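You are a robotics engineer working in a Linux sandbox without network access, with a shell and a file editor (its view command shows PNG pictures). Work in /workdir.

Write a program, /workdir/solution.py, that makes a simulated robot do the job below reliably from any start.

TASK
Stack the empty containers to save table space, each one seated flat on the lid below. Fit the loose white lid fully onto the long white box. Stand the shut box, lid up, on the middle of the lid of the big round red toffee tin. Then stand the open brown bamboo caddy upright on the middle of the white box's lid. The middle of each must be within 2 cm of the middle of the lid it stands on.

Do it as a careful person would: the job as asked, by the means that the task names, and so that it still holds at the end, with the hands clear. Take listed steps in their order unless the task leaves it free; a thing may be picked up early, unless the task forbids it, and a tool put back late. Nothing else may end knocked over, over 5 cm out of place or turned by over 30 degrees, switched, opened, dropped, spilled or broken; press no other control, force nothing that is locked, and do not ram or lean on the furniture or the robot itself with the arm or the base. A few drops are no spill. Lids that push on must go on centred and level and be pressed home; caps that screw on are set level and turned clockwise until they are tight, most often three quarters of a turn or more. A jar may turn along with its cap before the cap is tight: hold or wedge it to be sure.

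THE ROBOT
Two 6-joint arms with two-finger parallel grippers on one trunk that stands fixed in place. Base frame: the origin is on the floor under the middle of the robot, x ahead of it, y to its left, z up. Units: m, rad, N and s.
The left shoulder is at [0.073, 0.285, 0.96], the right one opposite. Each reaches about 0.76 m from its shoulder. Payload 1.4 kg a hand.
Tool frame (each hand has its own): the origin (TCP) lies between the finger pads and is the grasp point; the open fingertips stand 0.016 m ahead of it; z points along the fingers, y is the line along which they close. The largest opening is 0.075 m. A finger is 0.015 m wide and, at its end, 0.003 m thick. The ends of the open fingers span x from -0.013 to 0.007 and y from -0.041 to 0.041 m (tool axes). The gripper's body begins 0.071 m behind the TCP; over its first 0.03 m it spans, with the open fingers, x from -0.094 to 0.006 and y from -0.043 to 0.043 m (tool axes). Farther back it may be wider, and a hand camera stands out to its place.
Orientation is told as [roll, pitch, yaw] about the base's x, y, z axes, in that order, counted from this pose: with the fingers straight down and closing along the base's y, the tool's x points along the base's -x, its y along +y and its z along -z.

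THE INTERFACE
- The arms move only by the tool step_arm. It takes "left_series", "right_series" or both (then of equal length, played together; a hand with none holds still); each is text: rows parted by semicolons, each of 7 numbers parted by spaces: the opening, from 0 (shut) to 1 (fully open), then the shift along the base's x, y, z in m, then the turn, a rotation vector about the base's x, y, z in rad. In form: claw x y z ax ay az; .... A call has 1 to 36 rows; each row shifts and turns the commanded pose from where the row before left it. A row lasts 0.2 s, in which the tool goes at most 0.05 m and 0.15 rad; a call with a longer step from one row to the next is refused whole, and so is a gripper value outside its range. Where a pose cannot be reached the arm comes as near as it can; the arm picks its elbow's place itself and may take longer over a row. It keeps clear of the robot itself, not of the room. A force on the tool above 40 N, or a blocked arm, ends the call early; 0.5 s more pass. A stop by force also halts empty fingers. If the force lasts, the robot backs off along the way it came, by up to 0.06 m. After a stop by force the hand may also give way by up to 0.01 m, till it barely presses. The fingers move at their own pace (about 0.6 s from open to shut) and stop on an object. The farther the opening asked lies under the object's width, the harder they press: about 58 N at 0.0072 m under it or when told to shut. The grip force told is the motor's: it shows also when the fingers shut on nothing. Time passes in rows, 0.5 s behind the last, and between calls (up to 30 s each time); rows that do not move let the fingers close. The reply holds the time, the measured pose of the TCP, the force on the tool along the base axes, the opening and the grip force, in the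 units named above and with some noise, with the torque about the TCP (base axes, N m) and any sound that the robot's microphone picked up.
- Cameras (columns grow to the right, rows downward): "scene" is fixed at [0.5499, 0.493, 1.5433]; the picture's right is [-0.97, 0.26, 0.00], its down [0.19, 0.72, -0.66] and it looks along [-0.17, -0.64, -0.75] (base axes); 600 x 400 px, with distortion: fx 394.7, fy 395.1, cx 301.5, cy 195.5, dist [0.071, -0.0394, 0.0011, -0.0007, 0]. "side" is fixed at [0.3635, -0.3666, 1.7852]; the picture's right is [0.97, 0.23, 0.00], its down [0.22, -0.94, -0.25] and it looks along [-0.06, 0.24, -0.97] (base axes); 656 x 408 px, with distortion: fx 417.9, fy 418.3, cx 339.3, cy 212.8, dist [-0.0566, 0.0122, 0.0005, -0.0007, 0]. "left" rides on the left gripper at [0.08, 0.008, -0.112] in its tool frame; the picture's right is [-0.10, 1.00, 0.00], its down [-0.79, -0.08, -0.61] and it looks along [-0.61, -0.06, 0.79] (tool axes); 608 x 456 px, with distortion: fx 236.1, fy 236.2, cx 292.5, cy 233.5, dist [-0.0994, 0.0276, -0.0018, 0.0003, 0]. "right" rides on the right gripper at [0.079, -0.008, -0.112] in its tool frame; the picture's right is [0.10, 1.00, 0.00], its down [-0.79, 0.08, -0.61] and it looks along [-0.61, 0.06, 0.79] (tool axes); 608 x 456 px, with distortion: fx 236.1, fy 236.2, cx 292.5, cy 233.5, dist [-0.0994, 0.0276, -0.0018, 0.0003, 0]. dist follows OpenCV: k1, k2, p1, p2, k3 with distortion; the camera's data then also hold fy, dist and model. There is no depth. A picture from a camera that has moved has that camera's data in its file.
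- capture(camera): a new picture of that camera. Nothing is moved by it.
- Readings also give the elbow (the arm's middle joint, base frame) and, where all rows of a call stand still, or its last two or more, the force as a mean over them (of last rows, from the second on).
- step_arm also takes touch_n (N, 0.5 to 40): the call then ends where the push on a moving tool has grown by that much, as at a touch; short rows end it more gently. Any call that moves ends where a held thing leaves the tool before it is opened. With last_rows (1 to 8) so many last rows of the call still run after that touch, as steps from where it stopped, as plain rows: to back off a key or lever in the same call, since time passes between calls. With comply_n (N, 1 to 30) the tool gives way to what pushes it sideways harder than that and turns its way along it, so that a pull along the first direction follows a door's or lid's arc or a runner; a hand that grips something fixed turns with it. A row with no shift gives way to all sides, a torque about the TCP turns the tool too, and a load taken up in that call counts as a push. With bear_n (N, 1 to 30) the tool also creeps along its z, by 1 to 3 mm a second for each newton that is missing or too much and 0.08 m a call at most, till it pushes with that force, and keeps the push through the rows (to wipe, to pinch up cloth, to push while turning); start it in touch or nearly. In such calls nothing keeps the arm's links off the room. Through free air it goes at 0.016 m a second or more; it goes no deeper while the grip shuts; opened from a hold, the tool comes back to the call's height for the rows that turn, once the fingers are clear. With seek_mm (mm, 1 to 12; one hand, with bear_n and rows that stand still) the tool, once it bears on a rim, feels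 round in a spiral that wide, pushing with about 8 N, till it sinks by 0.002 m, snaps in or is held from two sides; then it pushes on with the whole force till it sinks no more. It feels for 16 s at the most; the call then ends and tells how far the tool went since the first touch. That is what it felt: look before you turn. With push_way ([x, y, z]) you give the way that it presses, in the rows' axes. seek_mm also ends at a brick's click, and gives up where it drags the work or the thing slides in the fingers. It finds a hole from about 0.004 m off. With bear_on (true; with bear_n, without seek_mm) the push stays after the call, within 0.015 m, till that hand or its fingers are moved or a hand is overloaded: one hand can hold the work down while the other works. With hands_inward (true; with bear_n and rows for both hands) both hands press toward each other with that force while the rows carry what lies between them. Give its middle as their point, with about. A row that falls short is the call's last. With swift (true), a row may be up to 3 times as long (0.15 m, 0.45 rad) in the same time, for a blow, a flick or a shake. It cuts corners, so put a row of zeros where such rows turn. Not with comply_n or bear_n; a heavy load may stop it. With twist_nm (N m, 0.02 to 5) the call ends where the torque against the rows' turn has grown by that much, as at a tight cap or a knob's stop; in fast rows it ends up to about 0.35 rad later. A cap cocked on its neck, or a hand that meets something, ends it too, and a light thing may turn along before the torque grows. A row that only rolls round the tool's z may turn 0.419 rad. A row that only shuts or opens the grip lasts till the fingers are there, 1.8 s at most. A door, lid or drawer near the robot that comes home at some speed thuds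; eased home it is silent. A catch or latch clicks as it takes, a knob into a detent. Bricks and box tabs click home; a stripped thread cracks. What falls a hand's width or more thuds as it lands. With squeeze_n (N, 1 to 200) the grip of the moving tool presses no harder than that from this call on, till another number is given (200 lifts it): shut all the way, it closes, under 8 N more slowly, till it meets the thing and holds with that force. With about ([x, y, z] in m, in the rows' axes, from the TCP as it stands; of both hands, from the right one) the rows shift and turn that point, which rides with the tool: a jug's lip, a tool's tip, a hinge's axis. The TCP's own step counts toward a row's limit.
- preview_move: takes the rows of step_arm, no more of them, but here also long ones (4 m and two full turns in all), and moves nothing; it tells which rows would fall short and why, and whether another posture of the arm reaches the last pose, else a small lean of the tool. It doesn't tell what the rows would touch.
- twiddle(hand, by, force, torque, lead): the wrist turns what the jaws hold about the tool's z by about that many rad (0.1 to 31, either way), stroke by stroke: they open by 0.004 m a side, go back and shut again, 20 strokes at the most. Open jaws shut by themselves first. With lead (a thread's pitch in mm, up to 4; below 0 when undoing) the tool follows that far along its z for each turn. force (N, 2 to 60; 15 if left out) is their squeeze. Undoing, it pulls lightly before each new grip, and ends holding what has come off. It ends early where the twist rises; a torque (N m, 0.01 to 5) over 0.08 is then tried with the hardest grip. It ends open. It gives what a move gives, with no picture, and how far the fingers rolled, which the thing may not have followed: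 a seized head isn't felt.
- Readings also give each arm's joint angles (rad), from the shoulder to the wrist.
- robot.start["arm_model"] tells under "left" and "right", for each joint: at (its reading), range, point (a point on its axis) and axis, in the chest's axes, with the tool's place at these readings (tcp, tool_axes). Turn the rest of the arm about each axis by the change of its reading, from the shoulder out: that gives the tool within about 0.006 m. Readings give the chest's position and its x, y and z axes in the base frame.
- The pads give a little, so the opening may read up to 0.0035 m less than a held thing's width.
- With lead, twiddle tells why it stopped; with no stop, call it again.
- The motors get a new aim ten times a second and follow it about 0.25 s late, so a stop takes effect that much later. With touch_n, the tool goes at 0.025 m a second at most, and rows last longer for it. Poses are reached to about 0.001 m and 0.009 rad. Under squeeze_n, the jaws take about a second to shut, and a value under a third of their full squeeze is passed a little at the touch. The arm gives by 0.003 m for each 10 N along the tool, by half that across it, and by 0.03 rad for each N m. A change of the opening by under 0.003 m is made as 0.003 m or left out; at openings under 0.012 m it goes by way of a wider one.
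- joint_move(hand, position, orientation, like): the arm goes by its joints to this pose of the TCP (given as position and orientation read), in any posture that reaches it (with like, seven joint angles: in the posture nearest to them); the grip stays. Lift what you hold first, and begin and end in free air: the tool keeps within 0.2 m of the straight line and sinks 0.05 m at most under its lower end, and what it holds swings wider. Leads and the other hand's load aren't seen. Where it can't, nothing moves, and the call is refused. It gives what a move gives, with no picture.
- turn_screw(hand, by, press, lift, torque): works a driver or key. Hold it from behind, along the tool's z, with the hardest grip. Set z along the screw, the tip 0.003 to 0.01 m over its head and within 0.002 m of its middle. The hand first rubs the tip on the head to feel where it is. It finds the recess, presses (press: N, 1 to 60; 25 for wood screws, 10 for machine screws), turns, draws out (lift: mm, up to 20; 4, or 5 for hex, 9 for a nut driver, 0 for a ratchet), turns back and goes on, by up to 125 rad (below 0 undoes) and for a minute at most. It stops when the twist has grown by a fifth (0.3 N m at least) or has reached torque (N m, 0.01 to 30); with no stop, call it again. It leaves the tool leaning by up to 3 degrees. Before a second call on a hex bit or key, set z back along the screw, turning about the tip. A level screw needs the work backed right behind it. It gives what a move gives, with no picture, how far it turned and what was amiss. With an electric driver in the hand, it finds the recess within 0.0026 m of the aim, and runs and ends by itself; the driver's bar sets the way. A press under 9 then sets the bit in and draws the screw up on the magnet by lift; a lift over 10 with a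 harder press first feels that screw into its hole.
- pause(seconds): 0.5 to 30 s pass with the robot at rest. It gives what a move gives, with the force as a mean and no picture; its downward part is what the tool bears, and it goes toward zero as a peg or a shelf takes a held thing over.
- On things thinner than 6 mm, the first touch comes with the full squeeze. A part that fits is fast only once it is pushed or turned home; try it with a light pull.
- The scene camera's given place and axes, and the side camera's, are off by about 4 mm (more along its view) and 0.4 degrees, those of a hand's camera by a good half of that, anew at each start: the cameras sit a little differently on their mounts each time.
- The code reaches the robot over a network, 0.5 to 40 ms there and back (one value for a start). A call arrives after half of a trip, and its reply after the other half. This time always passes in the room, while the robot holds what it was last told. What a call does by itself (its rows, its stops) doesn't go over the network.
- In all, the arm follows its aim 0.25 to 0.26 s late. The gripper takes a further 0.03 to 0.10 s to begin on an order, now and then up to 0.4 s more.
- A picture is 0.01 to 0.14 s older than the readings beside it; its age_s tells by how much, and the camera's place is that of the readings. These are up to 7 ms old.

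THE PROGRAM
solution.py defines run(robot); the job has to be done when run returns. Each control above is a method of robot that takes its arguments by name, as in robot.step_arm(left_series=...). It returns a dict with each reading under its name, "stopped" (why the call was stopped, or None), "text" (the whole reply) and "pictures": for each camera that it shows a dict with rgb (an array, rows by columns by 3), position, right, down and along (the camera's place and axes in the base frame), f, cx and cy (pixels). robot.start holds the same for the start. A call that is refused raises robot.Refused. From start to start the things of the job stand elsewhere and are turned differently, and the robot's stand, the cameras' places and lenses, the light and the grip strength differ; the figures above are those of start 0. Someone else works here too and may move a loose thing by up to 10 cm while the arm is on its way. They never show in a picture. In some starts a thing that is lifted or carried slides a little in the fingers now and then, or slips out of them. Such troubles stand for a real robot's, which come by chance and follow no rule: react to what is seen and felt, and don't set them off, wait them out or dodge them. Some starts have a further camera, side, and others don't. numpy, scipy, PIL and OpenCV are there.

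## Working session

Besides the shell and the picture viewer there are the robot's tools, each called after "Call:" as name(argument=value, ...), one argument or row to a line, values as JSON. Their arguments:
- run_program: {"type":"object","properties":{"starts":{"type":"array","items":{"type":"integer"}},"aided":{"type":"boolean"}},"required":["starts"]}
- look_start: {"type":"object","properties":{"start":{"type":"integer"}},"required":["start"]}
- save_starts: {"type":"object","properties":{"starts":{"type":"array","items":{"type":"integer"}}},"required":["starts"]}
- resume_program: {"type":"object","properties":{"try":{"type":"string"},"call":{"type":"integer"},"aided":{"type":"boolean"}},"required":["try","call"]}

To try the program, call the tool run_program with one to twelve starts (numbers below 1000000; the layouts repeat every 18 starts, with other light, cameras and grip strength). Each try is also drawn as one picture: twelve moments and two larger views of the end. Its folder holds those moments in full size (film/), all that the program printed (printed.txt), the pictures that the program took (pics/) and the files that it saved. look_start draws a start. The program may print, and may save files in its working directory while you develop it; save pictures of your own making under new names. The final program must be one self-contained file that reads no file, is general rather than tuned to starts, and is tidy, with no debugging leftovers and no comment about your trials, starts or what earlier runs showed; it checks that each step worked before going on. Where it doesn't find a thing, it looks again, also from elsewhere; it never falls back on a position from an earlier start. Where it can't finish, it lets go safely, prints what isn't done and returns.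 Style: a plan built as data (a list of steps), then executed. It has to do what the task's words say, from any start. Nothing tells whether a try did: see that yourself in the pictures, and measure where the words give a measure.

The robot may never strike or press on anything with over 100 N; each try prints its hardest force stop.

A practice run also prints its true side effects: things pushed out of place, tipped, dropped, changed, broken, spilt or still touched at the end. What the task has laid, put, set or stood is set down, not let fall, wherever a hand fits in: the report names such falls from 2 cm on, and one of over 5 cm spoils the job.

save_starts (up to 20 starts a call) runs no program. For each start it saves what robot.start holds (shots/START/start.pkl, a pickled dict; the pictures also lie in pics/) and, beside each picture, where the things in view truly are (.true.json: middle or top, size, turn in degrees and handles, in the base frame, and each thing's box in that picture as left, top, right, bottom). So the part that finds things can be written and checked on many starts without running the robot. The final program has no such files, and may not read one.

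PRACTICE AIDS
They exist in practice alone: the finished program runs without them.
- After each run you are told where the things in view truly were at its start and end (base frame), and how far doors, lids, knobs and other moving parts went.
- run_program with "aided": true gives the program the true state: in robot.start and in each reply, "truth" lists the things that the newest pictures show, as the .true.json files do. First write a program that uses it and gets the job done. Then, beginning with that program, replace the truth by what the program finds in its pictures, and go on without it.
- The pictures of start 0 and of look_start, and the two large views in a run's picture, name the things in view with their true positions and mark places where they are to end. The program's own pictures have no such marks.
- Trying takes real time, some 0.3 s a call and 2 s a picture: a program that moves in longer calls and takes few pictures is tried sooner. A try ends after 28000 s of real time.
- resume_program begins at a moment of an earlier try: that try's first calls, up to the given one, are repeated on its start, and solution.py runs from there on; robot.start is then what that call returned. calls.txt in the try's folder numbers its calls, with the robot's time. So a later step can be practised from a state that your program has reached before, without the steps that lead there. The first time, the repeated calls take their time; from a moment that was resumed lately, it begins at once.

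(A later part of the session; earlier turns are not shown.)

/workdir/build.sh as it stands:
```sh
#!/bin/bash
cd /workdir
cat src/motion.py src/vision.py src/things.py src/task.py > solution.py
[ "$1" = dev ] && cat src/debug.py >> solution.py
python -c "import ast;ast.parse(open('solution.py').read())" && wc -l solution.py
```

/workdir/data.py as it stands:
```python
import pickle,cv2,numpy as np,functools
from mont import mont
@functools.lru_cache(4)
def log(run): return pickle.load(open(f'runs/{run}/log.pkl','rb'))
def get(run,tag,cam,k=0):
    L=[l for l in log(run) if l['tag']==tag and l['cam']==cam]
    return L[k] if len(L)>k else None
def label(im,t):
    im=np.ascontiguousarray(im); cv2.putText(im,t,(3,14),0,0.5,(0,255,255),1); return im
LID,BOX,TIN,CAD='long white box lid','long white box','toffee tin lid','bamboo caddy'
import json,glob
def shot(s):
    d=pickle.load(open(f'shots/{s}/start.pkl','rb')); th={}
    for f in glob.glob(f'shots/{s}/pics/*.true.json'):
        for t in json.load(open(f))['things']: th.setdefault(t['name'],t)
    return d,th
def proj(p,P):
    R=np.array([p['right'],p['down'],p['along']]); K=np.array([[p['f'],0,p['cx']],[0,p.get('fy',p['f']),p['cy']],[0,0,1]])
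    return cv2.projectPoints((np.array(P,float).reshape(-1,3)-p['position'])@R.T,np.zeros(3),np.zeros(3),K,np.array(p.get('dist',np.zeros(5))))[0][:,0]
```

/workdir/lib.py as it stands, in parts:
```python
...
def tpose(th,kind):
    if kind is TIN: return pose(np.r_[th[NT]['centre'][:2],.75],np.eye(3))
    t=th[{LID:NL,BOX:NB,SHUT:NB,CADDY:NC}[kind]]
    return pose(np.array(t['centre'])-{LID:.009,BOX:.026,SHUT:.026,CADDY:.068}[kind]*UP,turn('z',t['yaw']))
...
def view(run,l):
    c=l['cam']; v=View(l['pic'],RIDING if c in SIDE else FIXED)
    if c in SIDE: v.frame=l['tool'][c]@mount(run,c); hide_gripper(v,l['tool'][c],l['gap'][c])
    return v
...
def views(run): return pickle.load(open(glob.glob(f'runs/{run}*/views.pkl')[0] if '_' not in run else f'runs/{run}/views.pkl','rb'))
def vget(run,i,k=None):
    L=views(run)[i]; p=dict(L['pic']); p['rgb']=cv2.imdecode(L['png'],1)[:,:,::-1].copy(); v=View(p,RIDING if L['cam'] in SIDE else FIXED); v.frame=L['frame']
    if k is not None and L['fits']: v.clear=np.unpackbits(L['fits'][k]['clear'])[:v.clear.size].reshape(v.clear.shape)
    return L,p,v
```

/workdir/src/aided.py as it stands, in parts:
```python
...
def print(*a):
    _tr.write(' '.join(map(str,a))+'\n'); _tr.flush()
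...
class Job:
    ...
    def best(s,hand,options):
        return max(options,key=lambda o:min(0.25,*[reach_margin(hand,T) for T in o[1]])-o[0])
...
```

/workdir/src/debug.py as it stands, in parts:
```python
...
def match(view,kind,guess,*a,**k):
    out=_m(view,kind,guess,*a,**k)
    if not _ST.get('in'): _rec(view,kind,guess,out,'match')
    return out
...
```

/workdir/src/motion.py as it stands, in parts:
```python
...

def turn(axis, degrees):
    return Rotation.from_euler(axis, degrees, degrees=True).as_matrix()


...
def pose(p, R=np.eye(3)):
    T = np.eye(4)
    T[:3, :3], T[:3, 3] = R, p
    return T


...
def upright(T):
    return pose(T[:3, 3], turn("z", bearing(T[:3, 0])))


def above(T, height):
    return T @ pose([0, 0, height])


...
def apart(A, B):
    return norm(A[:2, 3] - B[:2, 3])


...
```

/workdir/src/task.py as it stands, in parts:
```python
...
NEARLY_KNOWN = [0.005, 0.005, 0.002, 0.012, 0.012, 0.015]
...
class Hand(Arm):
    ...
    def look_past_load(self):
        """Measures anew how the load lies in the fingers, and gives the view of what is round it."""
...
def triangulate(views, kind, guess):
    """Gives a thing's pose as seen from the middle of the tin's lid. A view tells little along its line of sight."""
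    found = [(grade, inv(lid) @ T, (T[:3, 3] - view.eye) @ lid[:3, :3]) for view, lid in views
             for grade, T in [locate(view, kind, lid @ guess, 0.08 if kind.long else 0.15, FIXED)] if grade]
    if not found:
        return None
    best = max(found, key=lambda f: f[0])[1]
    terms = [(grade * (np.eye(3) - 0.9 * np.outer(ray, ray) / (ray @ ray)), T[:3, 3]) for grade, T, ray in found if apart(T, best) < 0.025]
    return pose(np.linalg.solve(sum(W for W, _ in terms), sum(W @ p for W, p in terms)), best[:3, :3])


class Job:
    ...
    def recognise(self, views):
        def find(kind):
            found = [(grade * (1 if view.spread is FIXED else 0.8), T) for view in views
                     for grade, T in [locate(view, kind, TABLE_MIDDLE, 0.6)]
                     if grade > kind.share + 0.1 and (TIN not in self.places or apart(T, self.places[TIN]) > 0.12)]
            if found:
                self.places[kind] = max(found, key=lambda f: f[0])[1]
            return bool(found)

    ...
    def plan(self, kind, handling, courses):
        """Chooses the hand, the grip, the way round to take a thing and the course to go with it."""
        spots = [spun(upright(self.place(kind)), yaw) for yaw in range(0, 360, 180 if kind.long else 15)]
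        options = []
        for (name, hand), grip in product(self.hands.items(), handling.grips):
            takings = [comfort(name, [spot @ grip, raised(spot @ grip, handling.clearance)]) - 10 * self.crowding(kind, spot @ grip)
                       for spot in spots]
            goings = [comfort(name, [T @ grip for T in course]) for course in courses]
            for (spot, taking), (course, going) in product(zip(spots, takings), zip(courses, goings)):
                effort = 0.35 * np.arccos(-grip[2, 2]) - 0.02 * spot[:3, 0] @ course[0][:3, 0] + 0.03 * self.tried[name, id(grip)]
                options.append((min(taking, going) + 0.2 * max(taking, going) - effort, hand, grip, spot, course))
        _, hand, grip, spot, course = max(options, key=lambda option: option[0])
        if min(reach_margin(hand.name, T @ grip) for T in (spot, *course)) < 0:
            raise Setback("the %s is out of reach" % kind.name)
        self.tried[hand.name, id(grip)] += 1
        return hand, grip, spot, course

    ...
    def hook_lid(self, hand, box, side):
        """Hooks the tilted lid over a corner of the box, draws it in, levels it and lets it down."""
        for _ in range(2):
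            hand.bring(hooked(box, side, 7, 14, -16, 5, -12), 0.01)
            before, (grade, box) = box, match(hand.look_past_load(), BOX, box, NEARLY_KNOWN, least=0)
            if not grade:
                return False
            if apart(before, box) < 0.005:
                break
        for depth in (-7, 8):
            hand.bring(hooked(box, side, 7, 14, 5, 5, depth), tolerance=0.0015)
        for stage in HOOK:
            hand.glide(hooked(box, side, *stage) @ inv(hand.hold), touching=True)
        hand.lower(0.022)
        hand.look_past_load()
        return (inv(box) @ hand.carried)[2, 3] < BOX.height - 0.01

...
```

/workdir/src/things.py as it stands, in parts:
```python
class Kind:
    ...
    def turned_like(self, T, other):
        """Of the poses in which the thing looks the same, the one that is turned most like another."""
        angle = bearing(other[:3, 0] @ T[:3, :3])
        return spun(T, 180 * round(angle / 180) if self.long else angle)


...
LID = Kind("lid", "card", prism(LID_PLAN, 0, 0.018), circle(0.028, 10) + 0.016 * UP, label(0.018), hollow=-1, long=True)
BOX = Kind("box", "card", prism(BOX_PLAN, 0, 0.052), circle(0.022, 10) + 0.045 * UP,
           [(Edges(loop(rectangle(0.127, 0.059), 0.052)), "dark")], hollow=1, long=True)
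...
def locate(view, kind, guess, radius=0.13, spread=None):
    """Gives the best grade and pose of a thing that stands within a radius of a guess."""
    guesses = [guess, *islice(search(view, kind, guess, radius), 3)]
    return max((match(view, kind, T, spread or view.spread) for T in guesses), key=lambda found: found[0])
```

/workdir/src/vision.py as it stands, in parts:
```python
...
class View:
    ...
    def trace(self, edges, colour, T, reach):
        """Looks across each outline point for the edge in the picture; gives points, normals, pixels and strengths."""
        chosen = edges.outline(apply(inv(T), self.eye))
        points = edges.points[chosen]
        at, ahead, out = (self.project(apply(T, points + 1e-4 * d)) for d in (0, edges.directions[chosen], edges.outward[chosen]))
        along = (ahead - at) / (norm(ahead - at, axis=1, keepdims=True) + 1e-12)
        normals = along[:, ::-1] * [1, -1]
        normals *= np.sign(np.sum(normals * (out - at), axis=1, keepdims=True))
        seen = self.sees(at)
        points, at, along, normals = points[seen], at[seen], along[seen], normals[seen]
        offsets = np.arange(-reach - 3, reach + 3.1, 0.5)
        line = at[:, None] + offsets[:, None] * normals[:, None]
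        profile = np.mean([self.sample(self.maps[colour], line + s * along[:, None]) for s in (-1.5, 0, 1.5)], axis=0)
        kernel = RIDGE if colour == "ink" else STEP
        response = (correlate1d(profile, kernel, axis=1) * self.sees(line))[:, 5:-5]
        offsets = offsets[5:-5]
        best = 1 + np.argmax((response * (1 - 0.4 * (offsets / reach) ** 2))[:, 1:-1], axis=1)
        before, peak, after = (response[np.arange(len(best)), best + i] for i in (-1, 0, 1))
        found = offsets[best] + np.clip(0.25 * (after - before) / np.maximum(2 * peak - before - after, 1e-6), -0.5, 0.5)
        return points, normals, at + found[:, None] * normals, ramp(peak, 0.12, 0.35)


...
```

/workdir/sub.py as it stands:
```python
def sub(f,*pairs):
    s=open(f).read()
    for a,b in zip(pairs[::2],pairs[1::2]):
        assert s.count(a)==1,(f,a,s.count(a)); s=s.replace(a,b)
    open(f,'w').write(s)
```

View /workdir/view/a.png

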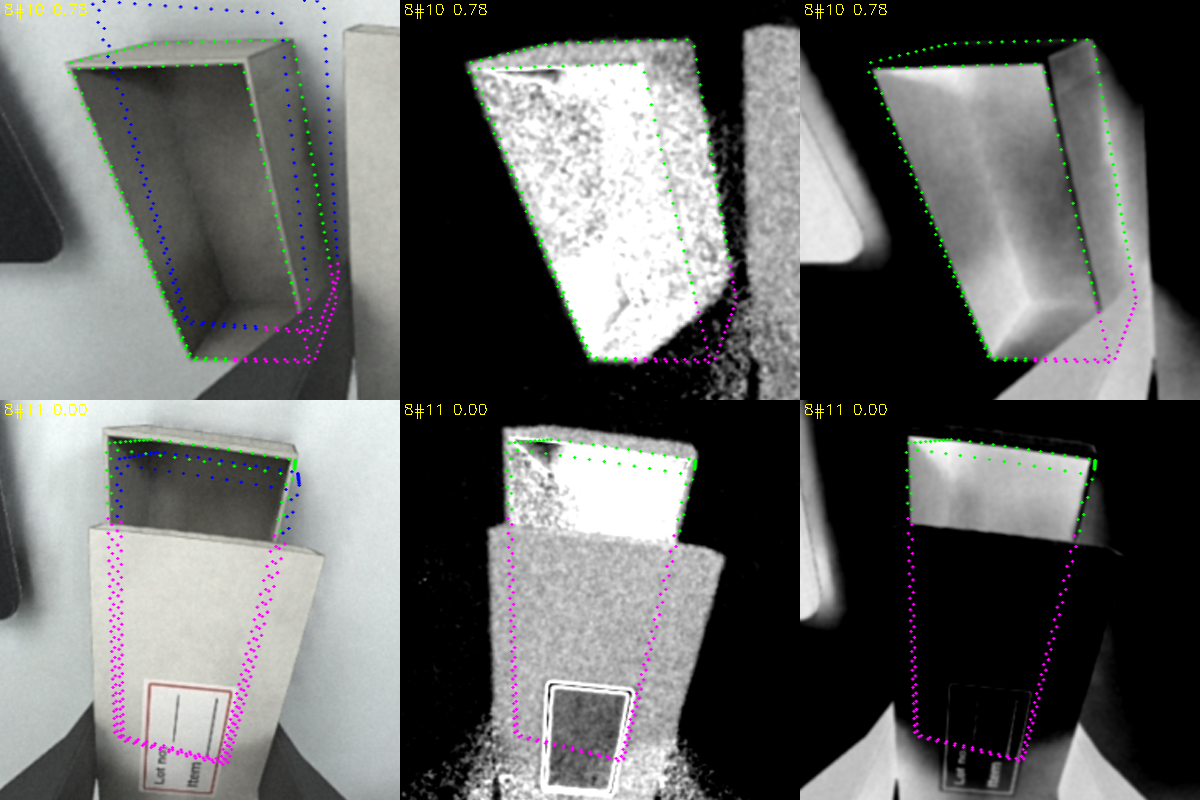

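```bash
cd /workdir && cat > s8.py <<'E'
from lib import *
import sys
NK=[0.005, 0.005, 0.002, 0.012, 0.012, 0.015]
for run in sys.argv[1:]:
  n=0
  for i,L in enumerate(views(run)):
    if len(L['fits'])>=2 and L['fits'][1]['kind']=='box' and L['fits'][1]['what']=='match' and n<2:
        n+=1; L,p,v=vget(run,i,1); f=L['fits'][1]; lid=L['fits'][0]['T']
        tl,tb=tpose(L['truth'],LID),tpose(L['truth'],BOX)
        true=(np.array(L['truth'][NB]['centre'])-L['truth'][NL]['centre'])@tb[:3,:3]
        s='%s #%d'%(run,i)
        for dx in (-0.009,0,0.009):
            g,T=match(v,BOX,f['guess']@pose([dx,0,0]),NK,least=0); T=BOX.turned_like(T,tb)
            e=(above(T,.026)[:3,3]-above(lid,.009)[:3,3])@upright(T)[:3,:3]-true
            s+=' | %.2f %s'%(g,e*1e3)
        print(s)
E
python s8.py 021_start{8,4,14,17,6,7} 019_start{1,3,4}
grep -v 'grip' runs/021_start17/trace.txt | sed -n '/PLAN shut box right lean 30/,/PLAN caddy/p' | tail -42 | cut -c1-150
```

```text
021_start8 #11 | 0.53 [1.4 2.  2.4] | 0.00 [-2.9  1.2  3. ] | 0.00 [-13.4   1.2   1.3]
021_start8 #13 | 0.53 [0.7 2.3 1.4] | 0.00 [-5.3  1.4  2.6] | 0.00 [-15.    1.1   1.1]
021_start4 #14 | 0.00 [13.8  1.2 -0.6] | 0.48 [-0.1  1.1 -0.4] | 0.48 [-0.1  1.1 -0.4]
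021_start4 #15 | 0.00 [10.9  0.1  0.7] | 0.48 [-0.1  0.3 -0. ] | 0.48 [-0.1  0.3 -0. ]
021_start14 #11 | 0.50 [ 2.5 -1.5  0.2] | 0.50 [ 2.4 -1.4  0.2] | 0.00 [-4.3 -2.5 -2. ]
021_start17 #9 | 0.00 [16.8  1.9  0.9] | 0.43 [0.6 2.1 0.6] | 0.43 [0.5 2.1 0.4]
021_start17 #10 | 0.00 [ 9.2  1.7 -0.8] | 0.45 [-0.3  2.  -1.1] | 0.00 [-5.4  0.7 -1.6]
021_start6 #11 | 0.45 [-1.1  0.5  0.2] | 0.45 [-1.1  0.5  0.2] | 0.00 [-13.9   1.    0.3]
021_start7 #10 | 0.00 [13.2  0.2  0.5] | 0.41 [-3.3 -0.   0.5] | 0.43 [-3.4  0.1  0.4]
021_start7 #11 | 0.00 [ 6.6 -0.8 -1.1] | 0.48 [-3.4 -0.9 -1. ] | 0.48 [-3.4 -0.9 -1.1]
019_start1 #10 | 0.51 [2.  1.3 1.1] | 0.51 [2.  1.3 1.1] | 0.00 [-7.6  0.2  0.9]
019_start3 #9 | 0.00 [11.3 -2.1 -0.2] | 0.48 [-0.4 -1.8 -0.1] | 0.48 [-0.4 -1.7 -0.1]
019_start4 #9 | 0.00 [14.3  1.2 -0.4] | 0.44 [-0.2  1.1 -0.1] | 0.44 [-0.2  1.1 -0.2]
019_start4 #10 | 0.00 [10.3  0.6 -0.3] | 0.46 [-1.1  0.6 -0.4] | 0.46 [-1.1  0.7 -0.5]
113.8     mv r c80 [ 498.  -380.3  781. ] err [-3.8 -1.  -5. ] f [ 1.8 -0.2  0.9] 
114.7     mv r c81 [ 500.  -379.8  779.3] err [-1.8 -0.5 -1.7] f [-5.5 -0.2  1.4] 
115.5     mv r c82 [ 502.8 -381.   781.6] err [ 1.  -1.7  0.6] f [-4.6  0.3 -0.4] 
116.2     mv r c83 [ 500.7 -380.4  780.4] err [-1.1 -1.1 -0.6] f [5.3 0.5 0.6] 
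119.7     mv r c85 [ 498.9 -379.4  797.2] err [ 0.2 -0.1 -1.2] f [-0.8  0.2 -3. ] 
119.7   #22 right match shut box g0.69 [ 500.4 -379.2  771.9] y-93.1 t3.5 d [-4.3  0.1  2. ] TRUE [ 497. -377.  794.] y-91 t0
119.7   hold shut box [13.1  0.2 21.7] [ 0.1 29.   1.3] gap 0.0647
122.3     mv r c87 [ 500.9 -378.9  893.6] err [2.  0.5 1.9] f [ 2.8 -0.1 -1.5] 
129.9     mv r c88 [554.5 -52.4 895.3] err [ 2.  -2.5  3.6] f [-9.8 -5.8 -1.5] 
130.6     mv r c89 [549.6 -50.6 883.6] err [-2.9 -0.7 -8.1] f [10.3  5.5 -0.2] 
131.4     mv r c90 [554.2 -48.5 894. ] err [1.7 1.4 2.3] f [ 7.7  2.9 -0.5] 
132.2     mv r c91 [551.1 -50.3 891.8] err [-1.4 -0.4  0.1] f [-6.9 -3.5 -2.8] 
132.2   #23 right match shut box g0.72 [549.1 -49.3 866. ] y27.7 t3.4 d [-0.6 -0.  -0.5] TRUE [552. -56. 885.] y30 t3
132.2   hold shut box [13.8  0.4 21.9] [ 0.1 30.2  0.9] gap 0.0647
132.2   #23 right locate tin g0.55 [555.7 -36.5 755.6] y28.4 t3.2 d [6.6 6.  2.9] TRUE [550. -50. 820.] y-90 t0
133.7     mv r c93 [551.3 -40.5 895. ] err [-0.5  2.1 -0.3] f [10.5  4.6  0.3] 
133.7   #24 right match shut box g0.71 [551.3 -39.4 869. ] y27.5 t3.4 d [ 0.2  0.  -0.1] TRUE [552. -47. 887.] y29 t1
133.7   hold shut box [13.8  0.4 22.1] [ 0.2 30.   0.9] gap 0.0647
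133.7   #24 right locate tin g0.53 [555.5 -36.  756.8] y27.9 t3.3 d [-0.1  0.5  1.3] TRUE [550. -50. 820.] y-90 t0
135.6     mv r c95 [551.7 -41.5 876.6] err [-0.6 -0.3  3.9] f [-1.  -0.3  2.3] 
136.4     mv r c96 [550.3 -42.  869.1] err [-2.  -0.8 -3.6] f [-5.6 -3.2 -1.1] 
137.5     mv r c97 [553.3 -41.4 873.1] err [ 1.  -0.2  0.4] f [ 5.5  3.3 -0.5] 
138.5     mv r c98 [553.3 -39.6 870.4] err [-0.   1.8  0.3] f [2.5 1.4 1.9] T
139.4     mv r c99 [554.2 -41.4 866.4] err [ 0.9 -0.  -0.7] f [1.2 0.7 1.3] T
140.4     mv r c100 [554.  -41.4 863.6] err [ 0.7 -0.  -0.5] f [5.8 3.4 0.4] T
141.3     mv r c101 [553.7 -38.5 861. ] err [ 0.4  2.9 -0.1] f [-5.2 -3.4  2. ] T
142.5     mv r c102 [554.8 -40.6 860.8] err [1.5 0.8 2.7] f [1.1 1.4 3.8] T
143.6     mv r c103 [555.3 -39.5 861. ] err [2.  1.9 5.9] f [2.5 1.  4. ] T
143.6   lower True z 861.0
144.4     mv r c104 [556.5 -39.6 861.3] err [ 1.2 -0.1  0.3] f [7.7 3.9 3.5] 
149.1     mv r c106 [557.1 -37.8 918.4] err [ 0.8  1.3 -1.7] f [-0.1  0.1 -1.9] 
150.8     mv r c107 [533.  -51.  958.2] err [ 0.3  1.2 -1.4] f [7.4 3.5 0.9] 
153.4     mv r c108 [ 358.6 -140.3 1092. ] err [-2.8 -0.9  2. ] f [2.7 0.2 1.9] 
153.4   #25 scene locate tin g0.76 [543.2 -49.6 755. ] y-5.9 t0.1 d [-12.3 -13.6  -1.8] TRUE [550. -50. 820.] y-90 t0
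153.4   #26 side locate tin g0.70 [552.1 -48.6 756. ] y-5.4 t0.0 d [ -3.5 -12.7  -0.9] TRUE [550. -50. 820.] y-90 t0
153.4   #27 right locate tin g0.80 [570.9 -35.9 754.1] y-0.3 t3.3 d [15.3  0.1 -2.7] TRUE [550. -50. 820.] y-90 t0
153.4   #25 scene locate shut box g0.59 [548.7 -45.5 831.8] y29.6 t0.1 d [ 5.4  4.  -2.2] TRUE [557. -44. 855.] y30 t0
153.4   #26 side locate shut box g0.57 [551.2 -46.7 835.1] y30.5 t0.0 d [-0.9  2.   0.1] TRUE [557. -44. 855.] y30 t0
153.4   #27 right locate shut box g0.57 [561.6 -40.9 835.6] y27.7 t3.3 d [-5.6 -2.2  2.6] TRUE [557. -44. 855.] y30 t0
153.4   TRI shut box [ 1.3  2.  -4.6] y29.6 t0.1 TRUE [ 7.  6. 35.] [ -6. 226.  -2.]
153.4 INSPECT {'shut box': '[ 1.3  2.  -4.6] y29.6 t0.1'} TRUE [ 7.  6. 35.] [ -6. 226.  -2.]
153.4 PLAN caddy left lean 60 y-0.043 [547.3 177.6 747.3] y-22.1 t0.0 -> [544.6 -47.5 918.4] y-35.6 t0.0 margins 0.84 [0.53, 0.7]
```

```bash
cd /workdir && python - <<'E'
from sub import sub
sub('src/task.py',
'''            before, (grade, box) = box, match(hand.look_past_load(), BOX, box, NEARLY_KNOWN, least=0)
''','''            before, view = box, hand.look_past_load()
            grade, box = best(match(view, BOX, box @ pose([x, 0, 0]), NEARLY_KNOWN, least=0) for x in (0, -0.007, 0.007, -0.014, 0.014))
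''',
'''    best = max(found, key=lambda f: f[0])[1]
''','''    first = best(found)[1]
''',
'if apart(T, best) < 0.025]','if apart(T, first) < 0.025]','best[:3, :3])','first[:3, :3])',
'self.places[kind] = max(found, key=lambda f: f[0])[1]','self.places[kind] = best(found)[1]',
'max(options, key=lambda option: option[0])','best(options)')
sub('src/things.py',
'return max((match(view, kind, T, spread or view.spread) for T in guesses), key=lambda found: found[0])','return best(match(view, kind, T, spread or view.spread) for T in guesses)')
sub('src/motion.py','def turn(axis, degrees):','''def best(options):
    return max(options, key=lambda option: option[0])


def turn(axis, degrees):''')
sub('src/vision.py','''        best = 1 + np.argmax''','''        top = 1 + np.argmax''','response[np.arange(len(best)), best + i]','response[np.arange(len(top)), top + i]','offsets[best]','offsets[top]')
E
./build.sh dev
```

```text
1044 solution.py
```

Call:
run_program(
  starts=[8,0,2,5,9,10,11,12,13,15,16],
  aided=true,
)

```text
start 8: the program ran to its end; ended at 206 s after 161 calls; force stops 0; side effects: none; picture: runs/022_start8/film.png
truly, at the start (base frame, m): long white box middle [0.472, -0.326, 0.776], turned -90.0 degrees; toffee tin lid middle [0.55, 0.0, 0.82], turned -90.0 degrees; bamboo caddy middle [0.369, 0.261, 0.818], turned -134.0 degrees; long white box lid middle [0.37, -0.18, 0.759], turned -90.0 degrees; toffee tin middle [0.55, 0.0, 0.788], turned -90.0 degrees; postal scale tare button middle [0.594, -0.435, 0.769], slid to -0.0 (shut 0.0, open 0.002)
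truly, at the end (base frame, m): long white box middle [0.559, 0.004, 0.855], turned 28.0 degrees; toffee tin lid middle [0.55, 0.0, 0.82], turned -90.0 degrees; bamboo caddy middle [0.562, -0.001, 0.951], turned -160.0 degrees; long white box lid middle [0.559, 0.004, 0.874], turned 28.0 degrees; postal scale tare button middle [0.594, -0.435, 0.769], slid to -0.0 (shut 0.0, open 0.002)
truly, parts that move: postal scale tare button slides from 0 (shut) to 2 (open) mm: -0 at the start, -0 to -0 on the way, -0 at the end; small chain bell clapper turns from -26 (shut) to 26 (open) degrees: 0 at the start, 0 to 0 on the way, 0 at the end; tiny chain bell turns from 0 (shut) to 360 (open) degrees: 0 at the start, 0 to 0 on the way, 0 at the end; small chain bell turns from 0 (shut) to 360 (open) degrees: -0.2 at the start, -0.2 to -0.2 on the way, -0.2 at the end; medium chain bell clapper turns from -25 (shut) to 25 (open) degrees: 0 at the start, 0 to 0 on the way, 0 at the end; medium chain bell turns from 0 (shut) to 360 (open) degrees: -1.3 at the start, -1.3 to -1.3 on the way, -1.3 at the end; tiny string bell turns from 0 (shut) to 360 (open) degrees: 0.1 at the start, 0.1 to 0.1 on the way, 0.1 at the end; mini cow bell clip jaw turns from 0 (shut) to 32 (open) degrees: -0 at the start, -0 to -0 on the way, -0 at the end
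done

start 0: the program ran to its end; ended at 248 s after 183 calls; force stops 0; side effects: none; picture: runs/022_start0/film.png
truly, at the start (base frame, m): long white box middle [0.456, -0.383, 0.776], turned -90.0 degrees; toffee tin lid middle [0.5, -0.05, 0.82], turned -90.0 degrees; bamboo caddy middle [0.456, 0.225, 0.818], turned 141.0 degrees; long white box lid middle [0.32, -0.23, 0.759], turned -90.0 degrees; toffee tin middle [0.5, -0.05, 0.788], turned -90.0 degrees; postal scale tare button middle [0.544, -0.485, 0.769], slid to -0.0 (shut 0.0, open 0.002); pen middle [0.565, -0.575, 0.755], turned -30.0 degrees
truly, at the end (base frame, m): long white box middle [0.507, -0.051, 0.855], turned 31.0 degrees; toffee tin lid middle [0.5, -0.05, 0.82], turned -90.0 degrees; bamboo caddy middle [0.508, -0.053, 0.952], turned 114.0 degrees; long white box lid middle [0.507, -0.051, 0.875], turned 31.0 degrees; postal scale tare button middle [0.544, -0.485, 0.769], slid to -0.0 (shut 0.0, open 0.002); toffee tin middle [0.5, -0.05, 0.788], turned -90.0 degrees; brass turtle middle [0.633, 0.361, 0.757], turned -50.0 degrees; postal scale middle [0.63, -0.43, 0.759], turned -90.0 degrees
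truly, parts that move: postal scale tare button slides from 0 (shut) to 2 (open) mm: -0 at the start, -0 to -0 on the way, -0 at the end; small chain bell clapper turns from -26 (shut) to 26 (open) degrees: 0 at the start, 0 to 0 on the way, 0 at the end; small chain bell turns from 0 (shut) to 360 (open) degrees: -0.2 at the start, -0.2 to -0.2 on the way, -0.2 at the end; tiny chain bell turns from 0 (shut) to 360 (open) degrees: 0 at the start, 0 to 0 on the way, 0 at the end; medium chain bell clapper turns from -25 (shut) to 25 (open) degrees: 0 at the start, 0 to 0 on the way, 0 at the end; medium chain bell turns from 0 (shut) to 360 (open) degrees: -1.3 at the start, -1.3 to -1.3 on the way, -1.3 at the end; large chain bell turns from 0 (shut) to 360 (open) degrees: 0.3 at the start, 0.3 to 0.3 on the way, 0.3 at the end; tiny string bell turns from 0 (shut) to 360 (open) degrees: 0.1 at the start, 0.1 to 0.1 on the way, 0.1 at the end
stand the caddy on the box: the caddy cannot be brought that far
done

start 2: the program ran to its end; ended at 341 s after 254 calls; force stops 0; side effects: none; picture: runs/022_start2/film.png
truly, at the start (base frame, m): long white box middle [0.447, -0.397, 0.776], turned -90.0 degrees; toffee tin lid middle [0.55, -0.05, 0.82], turned -90.0 degrees; bamboo caddy middle [0.406, 0.175, 0.818], turned 65.0 degrees; long white box lid middle [0.37, -0.23, 0.759], turned -90.0 degrees; toffee tin middle [0.55, -0.05, 0.788], turned -90.0 degrees; postal scale tare button middle [0.594, -0.485, 0.769], slid to -0.0 (shut 0.0, open 0.002); postal scale middle [0.68, -0.43, 0.759], turned -90.0 degrees; pen middle [0.615, -0.575, 0.755], turned -30.0 degrees
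truly, at the end (base frame, m): long white box middle [0.553, -0.046, 0.855], turned 29.0 degrees; toffee tin lid middle [0.55, -0.05, 0.82], turned -90.0 degrees; bamboo caddy middle [0.553, -0.047, 0.951], turned 36.0 degrees; long white box lid middle [0.553, -0.046, 0.874], turned 29.0 degrees; postal scale tare button middle [0.594, -0.485, 0.769], slid to -0.0 (shut 0.0, open 0.002); toffee tin middle [0.55, -0.05, 0.788], turned -90.0 degrees
truly, parts that move: postal scale tare button slides from 0 (shut) to 2 (open) mm: -0 at the start, -0 to -0 on the way, -0 at the end; tiny chain bell turns from 0 (shut) to 360 (open) degrees: 0 at the start, 0 to 0 on the way, 0 at the end; small chain bell turns from 0 (shut) to 360 (open) degrees: -0.2 at the start, -0.2 to -0.2 on the way, -0.2 at the end; small chain bell clapper turns from -26 (shut) to 26 (open) degrees: 0 at the start, 0 to 0 on the way, 0 at the end; tiny string bell turns from 0 (shut) to 360 (open) degrees: 0.1 at the start, 0.1 to 0.1 on the way, 0.1 at the end; medium chain bell turns from 0 (shut) to 360 (open) degrees: -1.3 at the start, -1.3 to -1.3 on the way, -1.3 at the end; large chain bell turns from 0 (shut) to 360 (open) degrees: 0.3 at the start, 0.3 to 0.3 on the way, 0.3 at the end; small string bell turns from 0 (shut) to 360 (open) degrees: -3 at the start, -3 to -3 on the way, -3 at the end
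fit the lid onto the box: the lid does not stay in its place
done

start 5: the program ran to its end; ended at 242 s after 189 calls; force stops 0; side effects: none; picture: runs/022_start5/film.png
truly, at the start (base frame, m): long white box middle [0.494, -0.354, 0.776], turned -90.0 degrees; toffee tin lid middle [0.55, 0.0, 0.82], turned -90.0 degrees; bamboo caddy middle [0.531, 0.211, 0.818], turned -15.0 degrees; long white box lid middle [0.37, -0.18, 0.759], turned -90.0 degrees; toffee tin middle [0.55, 0.0, 0.788], turned -90.0 degrees
truly, at the end (base frame, m): long white box middle [0.557, 0.002, 0.855], turned 35.0 degrees; toffee tin lid middle [0.55, 0.0, 0.82], turned -90.0 degrees; bamboo caddy middle [0.556, 0.001, 0.951], turned -25.0 degrees; long white box lid middle [0.557, 0.002, 0.874], turned 35.0 degrees; postal scale tare button middle [0.594, -0.435, 0.769], slid to -0.0 (shut 0.0, open 0.002)
truly, parts that move: postal scale tare button slides from 0 (shut) to 2 (open) mm: -0 at the start, -0 to -0 on the way, -0 at the end; small chain bell clapper turns from -26 (shut) to 26 (open) degrees: 0 at the start, 0 to 0 on the way, 0 at the end; small chain bell turns from 0 (shut) to 360 (open) degrees: -0.2 at the start, -0.2 to -0.2 on the way, -0.2 at the end; tiny chain bell turns from 0 (shut) to 360 (open) degrees: 0 at the start, 0 to 0 on the way, 0 at the end; medium chain bell clapper turns from -25 (shut) to 25 (open) degrees: 0 at the start, 0 to 0 on the way, 0 at the end; tiny string bell turns from 0 (shut) to 360 (open) degrees: 0.1 at the start, 0.1 to 0.1 on the way, 0.1 at the end; mini cow bell clip jaw turns from 0 (shut) to 32 (open) degrees: -0 at the start, -0 to -0 on the way, -0 at the end; medium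 chain bell turns from 0 (shut) to 360 (open) degrees: -1.3 at the start, -1.3 to -1.3 on the way, -1.3 at the end
stand the caddy on the box: stopped in row 8 (left hand): the held thing left the tool; the commanded pose is now the measured one
done

start 9: the program ran to its end; ended at 164 s after 130 calls; force stops 0; side effects: none; picture: runs/022_start9/film.png
truly, at the start (base frame, m): long white box middle [0.485, -0.221, 0.776], turned -90.0 degrees; toffee tin lid middle [0.55, 0.05, 0.82], turned -90.0 degrees; bamboo caddy middle [0.371, 0.204, 0.818], turned -13.0 degrees; long white box lid middle [0.37, -0.13, 0.759], turned -90.0 degrees; toffee tin middle [0.55, 0.05, 0.788], turned -90.0 degrees; postal scale tare button middle [0.594, -0.385, 0.769], slid to -0.0 (shut 0.0, open 0.002); postal scale middle [0.68, -0.33, 0.759], turned -90.0 degrees; pen middle [0.615, -0.475, 0.755], turned -30.0 degrees
truly, at the end (base frame, m): long white box middle [0.554, 0.055, 0.855], turned -144.0 degrees; toffee tin lid middle [0.55, 0.05, 0.82], turned -90.0 degrees; bamboo caddy middle [0.554, 0.049, 0.951], turned 23.0 degrees; long white box lid middle [0.554, 0.055, 0.874], turned -144.0 degrees; postal scale tare button middle [0.594, -0.385, 0.769], slid to -0.0 (shut 0.0, open 0.002); toffee tin middle [0.55, 0.05, 0.788], turned -90.0 degrees; pen middle [0.615, -0.475, 0.755], turned -30.0 degrees
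truly, parts that move: postal scale tare button slides from 0 (shut) to 2 (open) mm: -0 at the start, -0 to -0 on the way, -0 at the end; small chain bell clapper turns from -26 (shut) to 26 (open) degrees: 0 at the start, 0 to 0 on the way, 0 at the end; tiny chain bell turns from 0 (shut) to 360 (open) degrees: 0 at the start, 0 to 0 on the way, 0 at the end; small chain bell turns from 0 (shut) to 360 (open) degrees: -0.2 at the start, -0.2 to -0.2 on the way, -0.2 at the end; medium chain bell clapper turns from -25 (shut) to 25 (open) degrees: 0 at the start, 0 to 0 on the way, 0 at the end; medium chain bell turns from 0 (shut) to 360 (open) degrees: -1.3 at the start, -1.3 to -1.3 on the way, -1.3 at the end; tiny string bell turns from 0 (shut) to 360 (open) degrees: 0.1 at the start, 0.1 to 0.1 on the way, 0.1 at the end; mini cow bell clip jaw turns from 0 (shut) to 32 (open) degrees: -0 at the start, -0 to -0 on the way, -0 at the end
done

start 10: the program ran to its end; ended at 160 s after 131 calls; force stops 0; side effects: none; picture: runs/022_start10/film.png
truly, at the start (base frame, m): long white box middle [0.503, -0.251, 0.776], turned -90.0 degrees; toffee tin lid middle [0.55, 0.0, 0.82], turned -90.0 degrees; bamboo caddy middle [0.387, 0.165, 0.818], turned -12.0 degrees; long white box lid middle [0.37, -0.18, 0.759], turned -90.0 degrees; toffee tin middle [0.55, 0.0, 0.788], turned -90.0 degrees; postal scale tare button middle [0.594, -0.435, 0.769], slid to -0.0 (shut 0.0, open 0.002)
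truly, at the end (base frame, m): long white box middle [0.557, 0.003, 0.855], turned -150.0 degrees; toffee tin lid middle [0.55, 0.0, 0.82], turned -90.0 degrees; bamboo caddy middle [0.56, 0.001, 0.951], turned -24.0 degrees; long white box lid middle [0.557, 0.003, 0.874], turned -150.0 degrees; postal scale tare button middle [0.594, -0.435, 0.769], slid to -0.0 (shut 0.0, open 0.002)
truly, parts that move: postal scale tare button slides from 0 (shut) to 2 (open) mm: -0 at the start, -0 to -0 on the way, -0 at the end; small chain bell clapper turns from -26 (shut) to 26 (open) degrees: 0 at the start, 0 to 0 on the way, 0 at the end; small chain bell turns from 0 (shut) to 360 (open) degrees: -0.2 at the start, -0.2 to -0.2 on the way, -0.2 at the end; tiny chain bell turns from 0 (shut) to 360 (open) degrees: 0 at the start, 0 to 0 on the way, 0 at the end; medium chain bell clapper turns from -25 (shut) to 25 (open) degrees: 0 at the start, 0 to 0 on the way, 0 at the end; medium chain bell turns from 0 (shut) to 360 (open) degrees: -1.3 at the start, -1.3 to -1.3 on the way, -1.3 at the end; large chain bell turns from 0 (shut) to 360 (open) degrees: 0.3 at the start, 0.3 to 0.3 on the way, 0.3 at the end; tiny string bell turns from 0 (shut) to 360 (open) degrees: 0.1 at the start, 0.1 to 0.1 on the way, 0.1 at the end
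done

start 11: the program ran to its end; ended at 225 s after 165 calls; force stops 0; side effects: none; picture: runs/022_start11/film.png
truly, at the start (base frame, m): long white box middle [0.507, -0.162, 0.776], turned -90.0 degrees; toffee tin lid middle [0.55, 0.05, 0.82], turned -90.0 degrees; bamboo caddy middle [0.387, 0.233, 0.818], turned -61.0 degrees; long white box lid middle [0.37, -0.13, 0.759], turned -90.0 degrees; toffee tin middle [0.55, 0.05, 0.788], turned -90.0 degrees; postal scale tare button middle [0.594, -0.385, 0.769], slid to -0.0 (shut 0.0, open 0.002); postal scale middle [0.68, -0.33, 0.759], turned -90.0 degrees; pen middle [0.615, -0.475, 0.755], turned -30.0 degrees
truly, at the end (base frame, m): long white box middle [0.557, 0.053, 0.855], turned -142.0 degrees; toffee tin lid middle [0.55, 0.05, 0.82], turned -90.0 degrees; bamboo caddy middle [0.55, 0.056, 0.951], turned -16.0 degrees; long white box lid middle [0.557, 0.053, 0.874], turned -142.0 degrees; postal scale tare button middle [0.594, -0.385, 0.769], slid to -0.0 (shut 0.0, open 0.002); toffee tin middle [0.55, 0.05, 0.788], turned -90.0 degrees; pen middle [0.615, -0.475, 0.755], turned -30.0 degrees
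truly, parts that move: postal scale tare button slides from 0 (shut) to 2 (open) mm: -0 at the start, -0 to -0 on the way, -0 at the end; small chain bell clapper turns from -26 (shut) to 26 (open) degrees: 0 at the start, 0 to 0 on the way, 0 at the end; tiny chain bell turns from 0 (shut) to 360 (open) degrees: 0 at the start, 0 to 0 on the way, 0 at the end; small chain bell turns from 0 (shut) to 360 (open) degrees: -0.2 at the start, -0.2 to -0.2 on the way, -0.2 at the end; medium chain bell turns from 0 (shut) to 360 (open) degrees: -1.3 at the start, -1.3 to -1.3 on the way, -1.3 at the end; large chain bell turns from 0 (shut) to 360 (open) degrees: 0.3 at the start, 0.3 to 0.3 on the way, 0.3 at the end; mini cow bell clip jaw turns from 0 (shut) to 32 (open) degrees: -0 at the start, -0 to -0 on the way, -0 at the end; medium chain bell clapper turns from -25 (shut) to 25 (open) degrees: 0 at the start, 0 to 0 on the way, 0 at the end
done

start 12: the program ran to its end; ended at 232 s after 196 calls; force stops 0; side effects: none; picture: runs/022_start12/film.png
truly, at the start (base frame, m): long white box middle [0.415, -0.264, 0.776], turned -90.0 degrees; toffee tin lid middle [0.5, 0.0, 0.82], turned -90.0 degrees; bamboo caddy middle [0.442, 0.254, 0.818], turned -159.0 degrees; long white box lid middle [0.32, -0.18, 0.759], turned -90.0 degrees; toffee tin middle [0.5, 0.0, 0.788], turned -90.0 degrees; postal scale tare button middle [0.544, -0.435, 0.769], slid to -0.0 (shut 0.0, open 0.002); postal scale middle [0.63, -0.38, 0.759], turned -90.0 degrees; pen middle [0.565, -0.525, 0.755], turned -30.0 degrees
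truly, at the end (base frame, m): long white box middle [0.51, 0.004, 0.855], turned -144.0 degrees; toffee tin lid middle [0.5, 0.0, 0.82], turned -90.0 degrees; bamboo caddy middle [0.507, 0.002, 0.951], turned -158.0 degrees; long white box lid middle [0.51, 0.004, 0.874], turned -144.0 degrees; postal scale tare button middle [0.544, -0.435, 0.769], slid to -0.0 (shut 0.0, open 0.002); postal scale middle [0.63, -0.38, 0.759], turned -90.0 degrees; pen middle [0.565, -0.525, 0.755], turned -30.0 degrees; toffee tin middle [0.5, 0.0, 0.788], turned -90.0 degrees; brass turtle middle [0.633, 0.411, 0.757], turned -50.0 degrees
truly, parts that move: postal scale tare button slides from 0 (shut) to 2 (open) mm: -0 at the start, -0 to -0 on the way, -0 at the end; small chain bell clapper turns from -26 (shut) to 26 (open) degrees: 0 at the start, 0 to 0 on the way, 0 at the end; tiny chain bell turns from 0 (shut) to 360 (open) degrees: 0 at the start, 0 to 0 on the way, 0 at the end; small chain bell turns from 0 (shut) to 360 (open) degrees: -0.2 at the start, -0.2 to -0.2 on the way, -0.2 at the end; medium chain bell clapper turns from -25 (shut) to 25 (open) degrees: 0 at the start, 0 to 0 on the way, 0 at the end; medium chain bell turns from 0 (shut) to 360 (open) degrees: -1.3 at the start, -1.3 to -1.3 on the way, -1.3 at the end; large chain bell turns from 0 (shut) to 360 (open) degrees: 0.3 at the start, 0.3 to 0.3 on the way, 0.3 at the end; tiny string bell turns from 0 (shut) to 360 (open) degrees: 0.1 at the start, 0.1 to 0.1 on the way, 0.1 at the end
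done

start 13: the program ran to its end; ended at 117 s after 73 calls; force stops 0; side effects: none; picture: runs/022_start13/film.png
truly, at the start (base frame, m): long white box middle [0.51, -0.233, 0.776], turned -90.0 degrees; toffee tin lid middle [0.55, -0.05, 0.82], turned -90.0 degrees; bamboo caddy middle [0.334, 0.088, 0.818], turned -99.0 degrees; long white box lid middle [0.37, -0.23, 0.759], turned -90.0 degrees; toffee tin middle [0.55, -0.05, 0.788], turned -90.0 degrees; postal scale tare button middle [0.594, -0.485, 0.769], slid to -0.0 (shut 0.0, open 0.002)
truly, at the end (base frame, m): long white box middle [0.51, -0.233, 0.776], turned -90.0 degrees; toffee tin lid middle [0.55, -0.05, 0.82], turned -90.0 degrees; bamboo caddy middle [0.334, 0.088, 0.818], turned -99.0 degrees; long white box lid middle [0.37, -0.23, 0.759], turned -90.0 degrees; postal scale tare button middle [0.594, -0.485, 0.769], slid to -0.0 (shut 0.0, open 0.002); toffee tin middle [0.55, -0.05, 0.788], turned -90.0 degrees
truly, parts that move: postal scale tare button slides from 0 (shut) to 2 (open) mm: -0 at the start, -0 to -0 on the way, -0 at the end; tiny chain bell turns from 0 (shut) to 360 (open) degrees: 0 at the start, 0 to 0 on the way, 0 at the end; small chain bell turns from 0 (shut) to 360 (open) degrees: -0.2 at the start, -0.2 to -0.2 on the way, -0.2 at the end
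fit the lid onto the box: the lid does not stay in its place
fit the lid onto the box: the lid is not where it was
not done: fit the lid onto the box; press the lid home; stand the box on the tin; stand the caddy on the box

start 15: the program ran to its end; ended at 171 s after 126 calls; force stops 0; side effects: none; picture: runs/022_start15/film.png
truly, at the start (base frame, m): long white box middle [0.519, -0.214, 0.776], turned -90.0 degrees; toffee tin lid middle [0.55, 0.0, 0.82], turned -90.0 degrees; bamboo caddy middle [0.424, 0.198, 0.818], turned 122.0 degrees; long white box lid middle [0.37, -0.18, 0.759], turned -90.0 degrees; toffee tin middle [0.55, 0.0, 0.788], turned -90.0 degrees; postal scale tare button middle [0.594, -0.435, 0.769], slid to -0.0 (shut 0.0, open 0.002); postal scale middle [0.68, -0.38, 0.759], turned -90.0 degrees
truly, at the end (base frame, m): long white box middle [0.556, 0.005, 0.855], turned -150.0 degrees; toffee tin lid middle [0.55, 0.0, 0.82], turned -90.0 degrees; bamboo caddy middle [0.559, 0.004, 0.951], turned 105.0 degrees; long white box lid middle [0.556, 0.005, 0.874], turned -150.0 degrees; postal scale tare button middle [0.594, -0.435, 0.769], slid to -0.0 (shut 0.0, open 0.002)
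truly, parts that move: postal scale tare button slides from 0 (shut) to 2 (open) mm: -0 at the start, -0 to -0 on the way, -0 at the end; small chain bell clapper turns from -26 (shut) to 26 (open) degrees: 0 at the start, 0 to 0 on the way, 0 at the end; tiny chain bell turns from 0 (shut) to 360 (open) degrees: 0 at the start, 0 to 0 on the way, 0 at the end; small chain bell turns from 0 (shut) to 360 (open) degrees: -0.2 at the start, -0.2 to -0.2 on the way, -0.2 at the end; medium chain bell turns from 0 (shut) to 360 (open) degrees: -1.3 at the start, -1.3 to -1.3 on the way, -1.3 at the end; large chain bell turns from 0 (shut) to 360 (open) degrees: 0.3 at the start, 0.3 to 0.3 on the way, 0.3 at the end; mini cow bell clip jaw turns from 0 (shut) to 32 (open) degrees: -0 at the start, -0 to -0 on the way, -0 at the end; medium chain bell clapper turns from -25 (shut) to 25 (open) degrees: 0 at the start, 0 to 0 on the way, 0 at the end
done

start 16: the program ran to its end; ended at 173 s after 142 calls; force stops 0; side effects: none; picture: runs/022_start16/film.png
truly, at the start (base frame, m): long white box middle [0.49, -0.283, 0.776], turned -90.0 degrees; toffee tin lid middle [0.55, 0.05, 0.82], turned -90.0 degrees; bamboo caddy middle [0.488, 0.331, 0.818], turned 13.0 degrees; long white box lid middle [0.37, -0.13, 0.759], turned -90.0 degrees; toffee tin middle [0.55, 0.05, 0.788], turned -90.0 degrees; postal scale tare button middle [0.594, -0.385, 0.769], slid to -0.0 (shut 0.0, open 0.002); pen middle [0.615, -0.475, 0.755], turned -30.0 degrees
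truly, at the end (base frame, m): long white box middle [0.555, 0.055, 0.855], turned -143.0 degrees; toffee tin lid middle [0.55, 0.05, 0.82], turned -90.0 degrees; bamboo caddy middle [0.555, 0.052, 0.951], turned -19.0 degrees; long white box lid middle [0.555, 0.055, 0.874], turned -143.0 degrees; postal scale tare button middle [0.594, -0.385, 0.769], slid to -0.0 (shut 0.0, open 0.002); toffee tin middle [0.55, 0.05, 0.788], turned -90.0 degrees; pen middle [0.615, -0.475, 0.755], turned -30.0 degrees
truly, parts that move: postal scale tare button slides from 0 (shut) to 2 (open) mm: -0 at the start, -0 to -0 on the way, -0 at the end; small chain bell clapper turns from -26 (shut) to 26 (open) degrees: 0 at the start, 0 to 0 on the way, 0 at the end; tiny chain bell turns from 0 (shut) to 360 (open) degrees: 0 at the start, 0 to 0 on the way, 0 at the end; small chain bell turns from 0 (shut) to 360 (open) degrees: -0.2 at the start, -0.2 to -0.2 on the way, -0.2 at the end; medium chain bell clapper turns from -25 (shut) to 25 (open) degrees: 0 at the start, 0 to 0 on the way, 0 at the end; medium chain bell turns from 0 (shut) to 360 (open) degrees: -1.3 at the start, -1.3 to -1.3 on the way, -1.3 at the end; tiny string bell turns from 0 (shut) to 360 (open) degrees: 0.1 at the start, 0.1 to 0.1 on the way, 0.1 at the end; mini cow bell clip jaw turns from 0 (shut) to 32 (open) degrees: -0 at the start, -0 to -0 on the way, -0 at the end
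done
```

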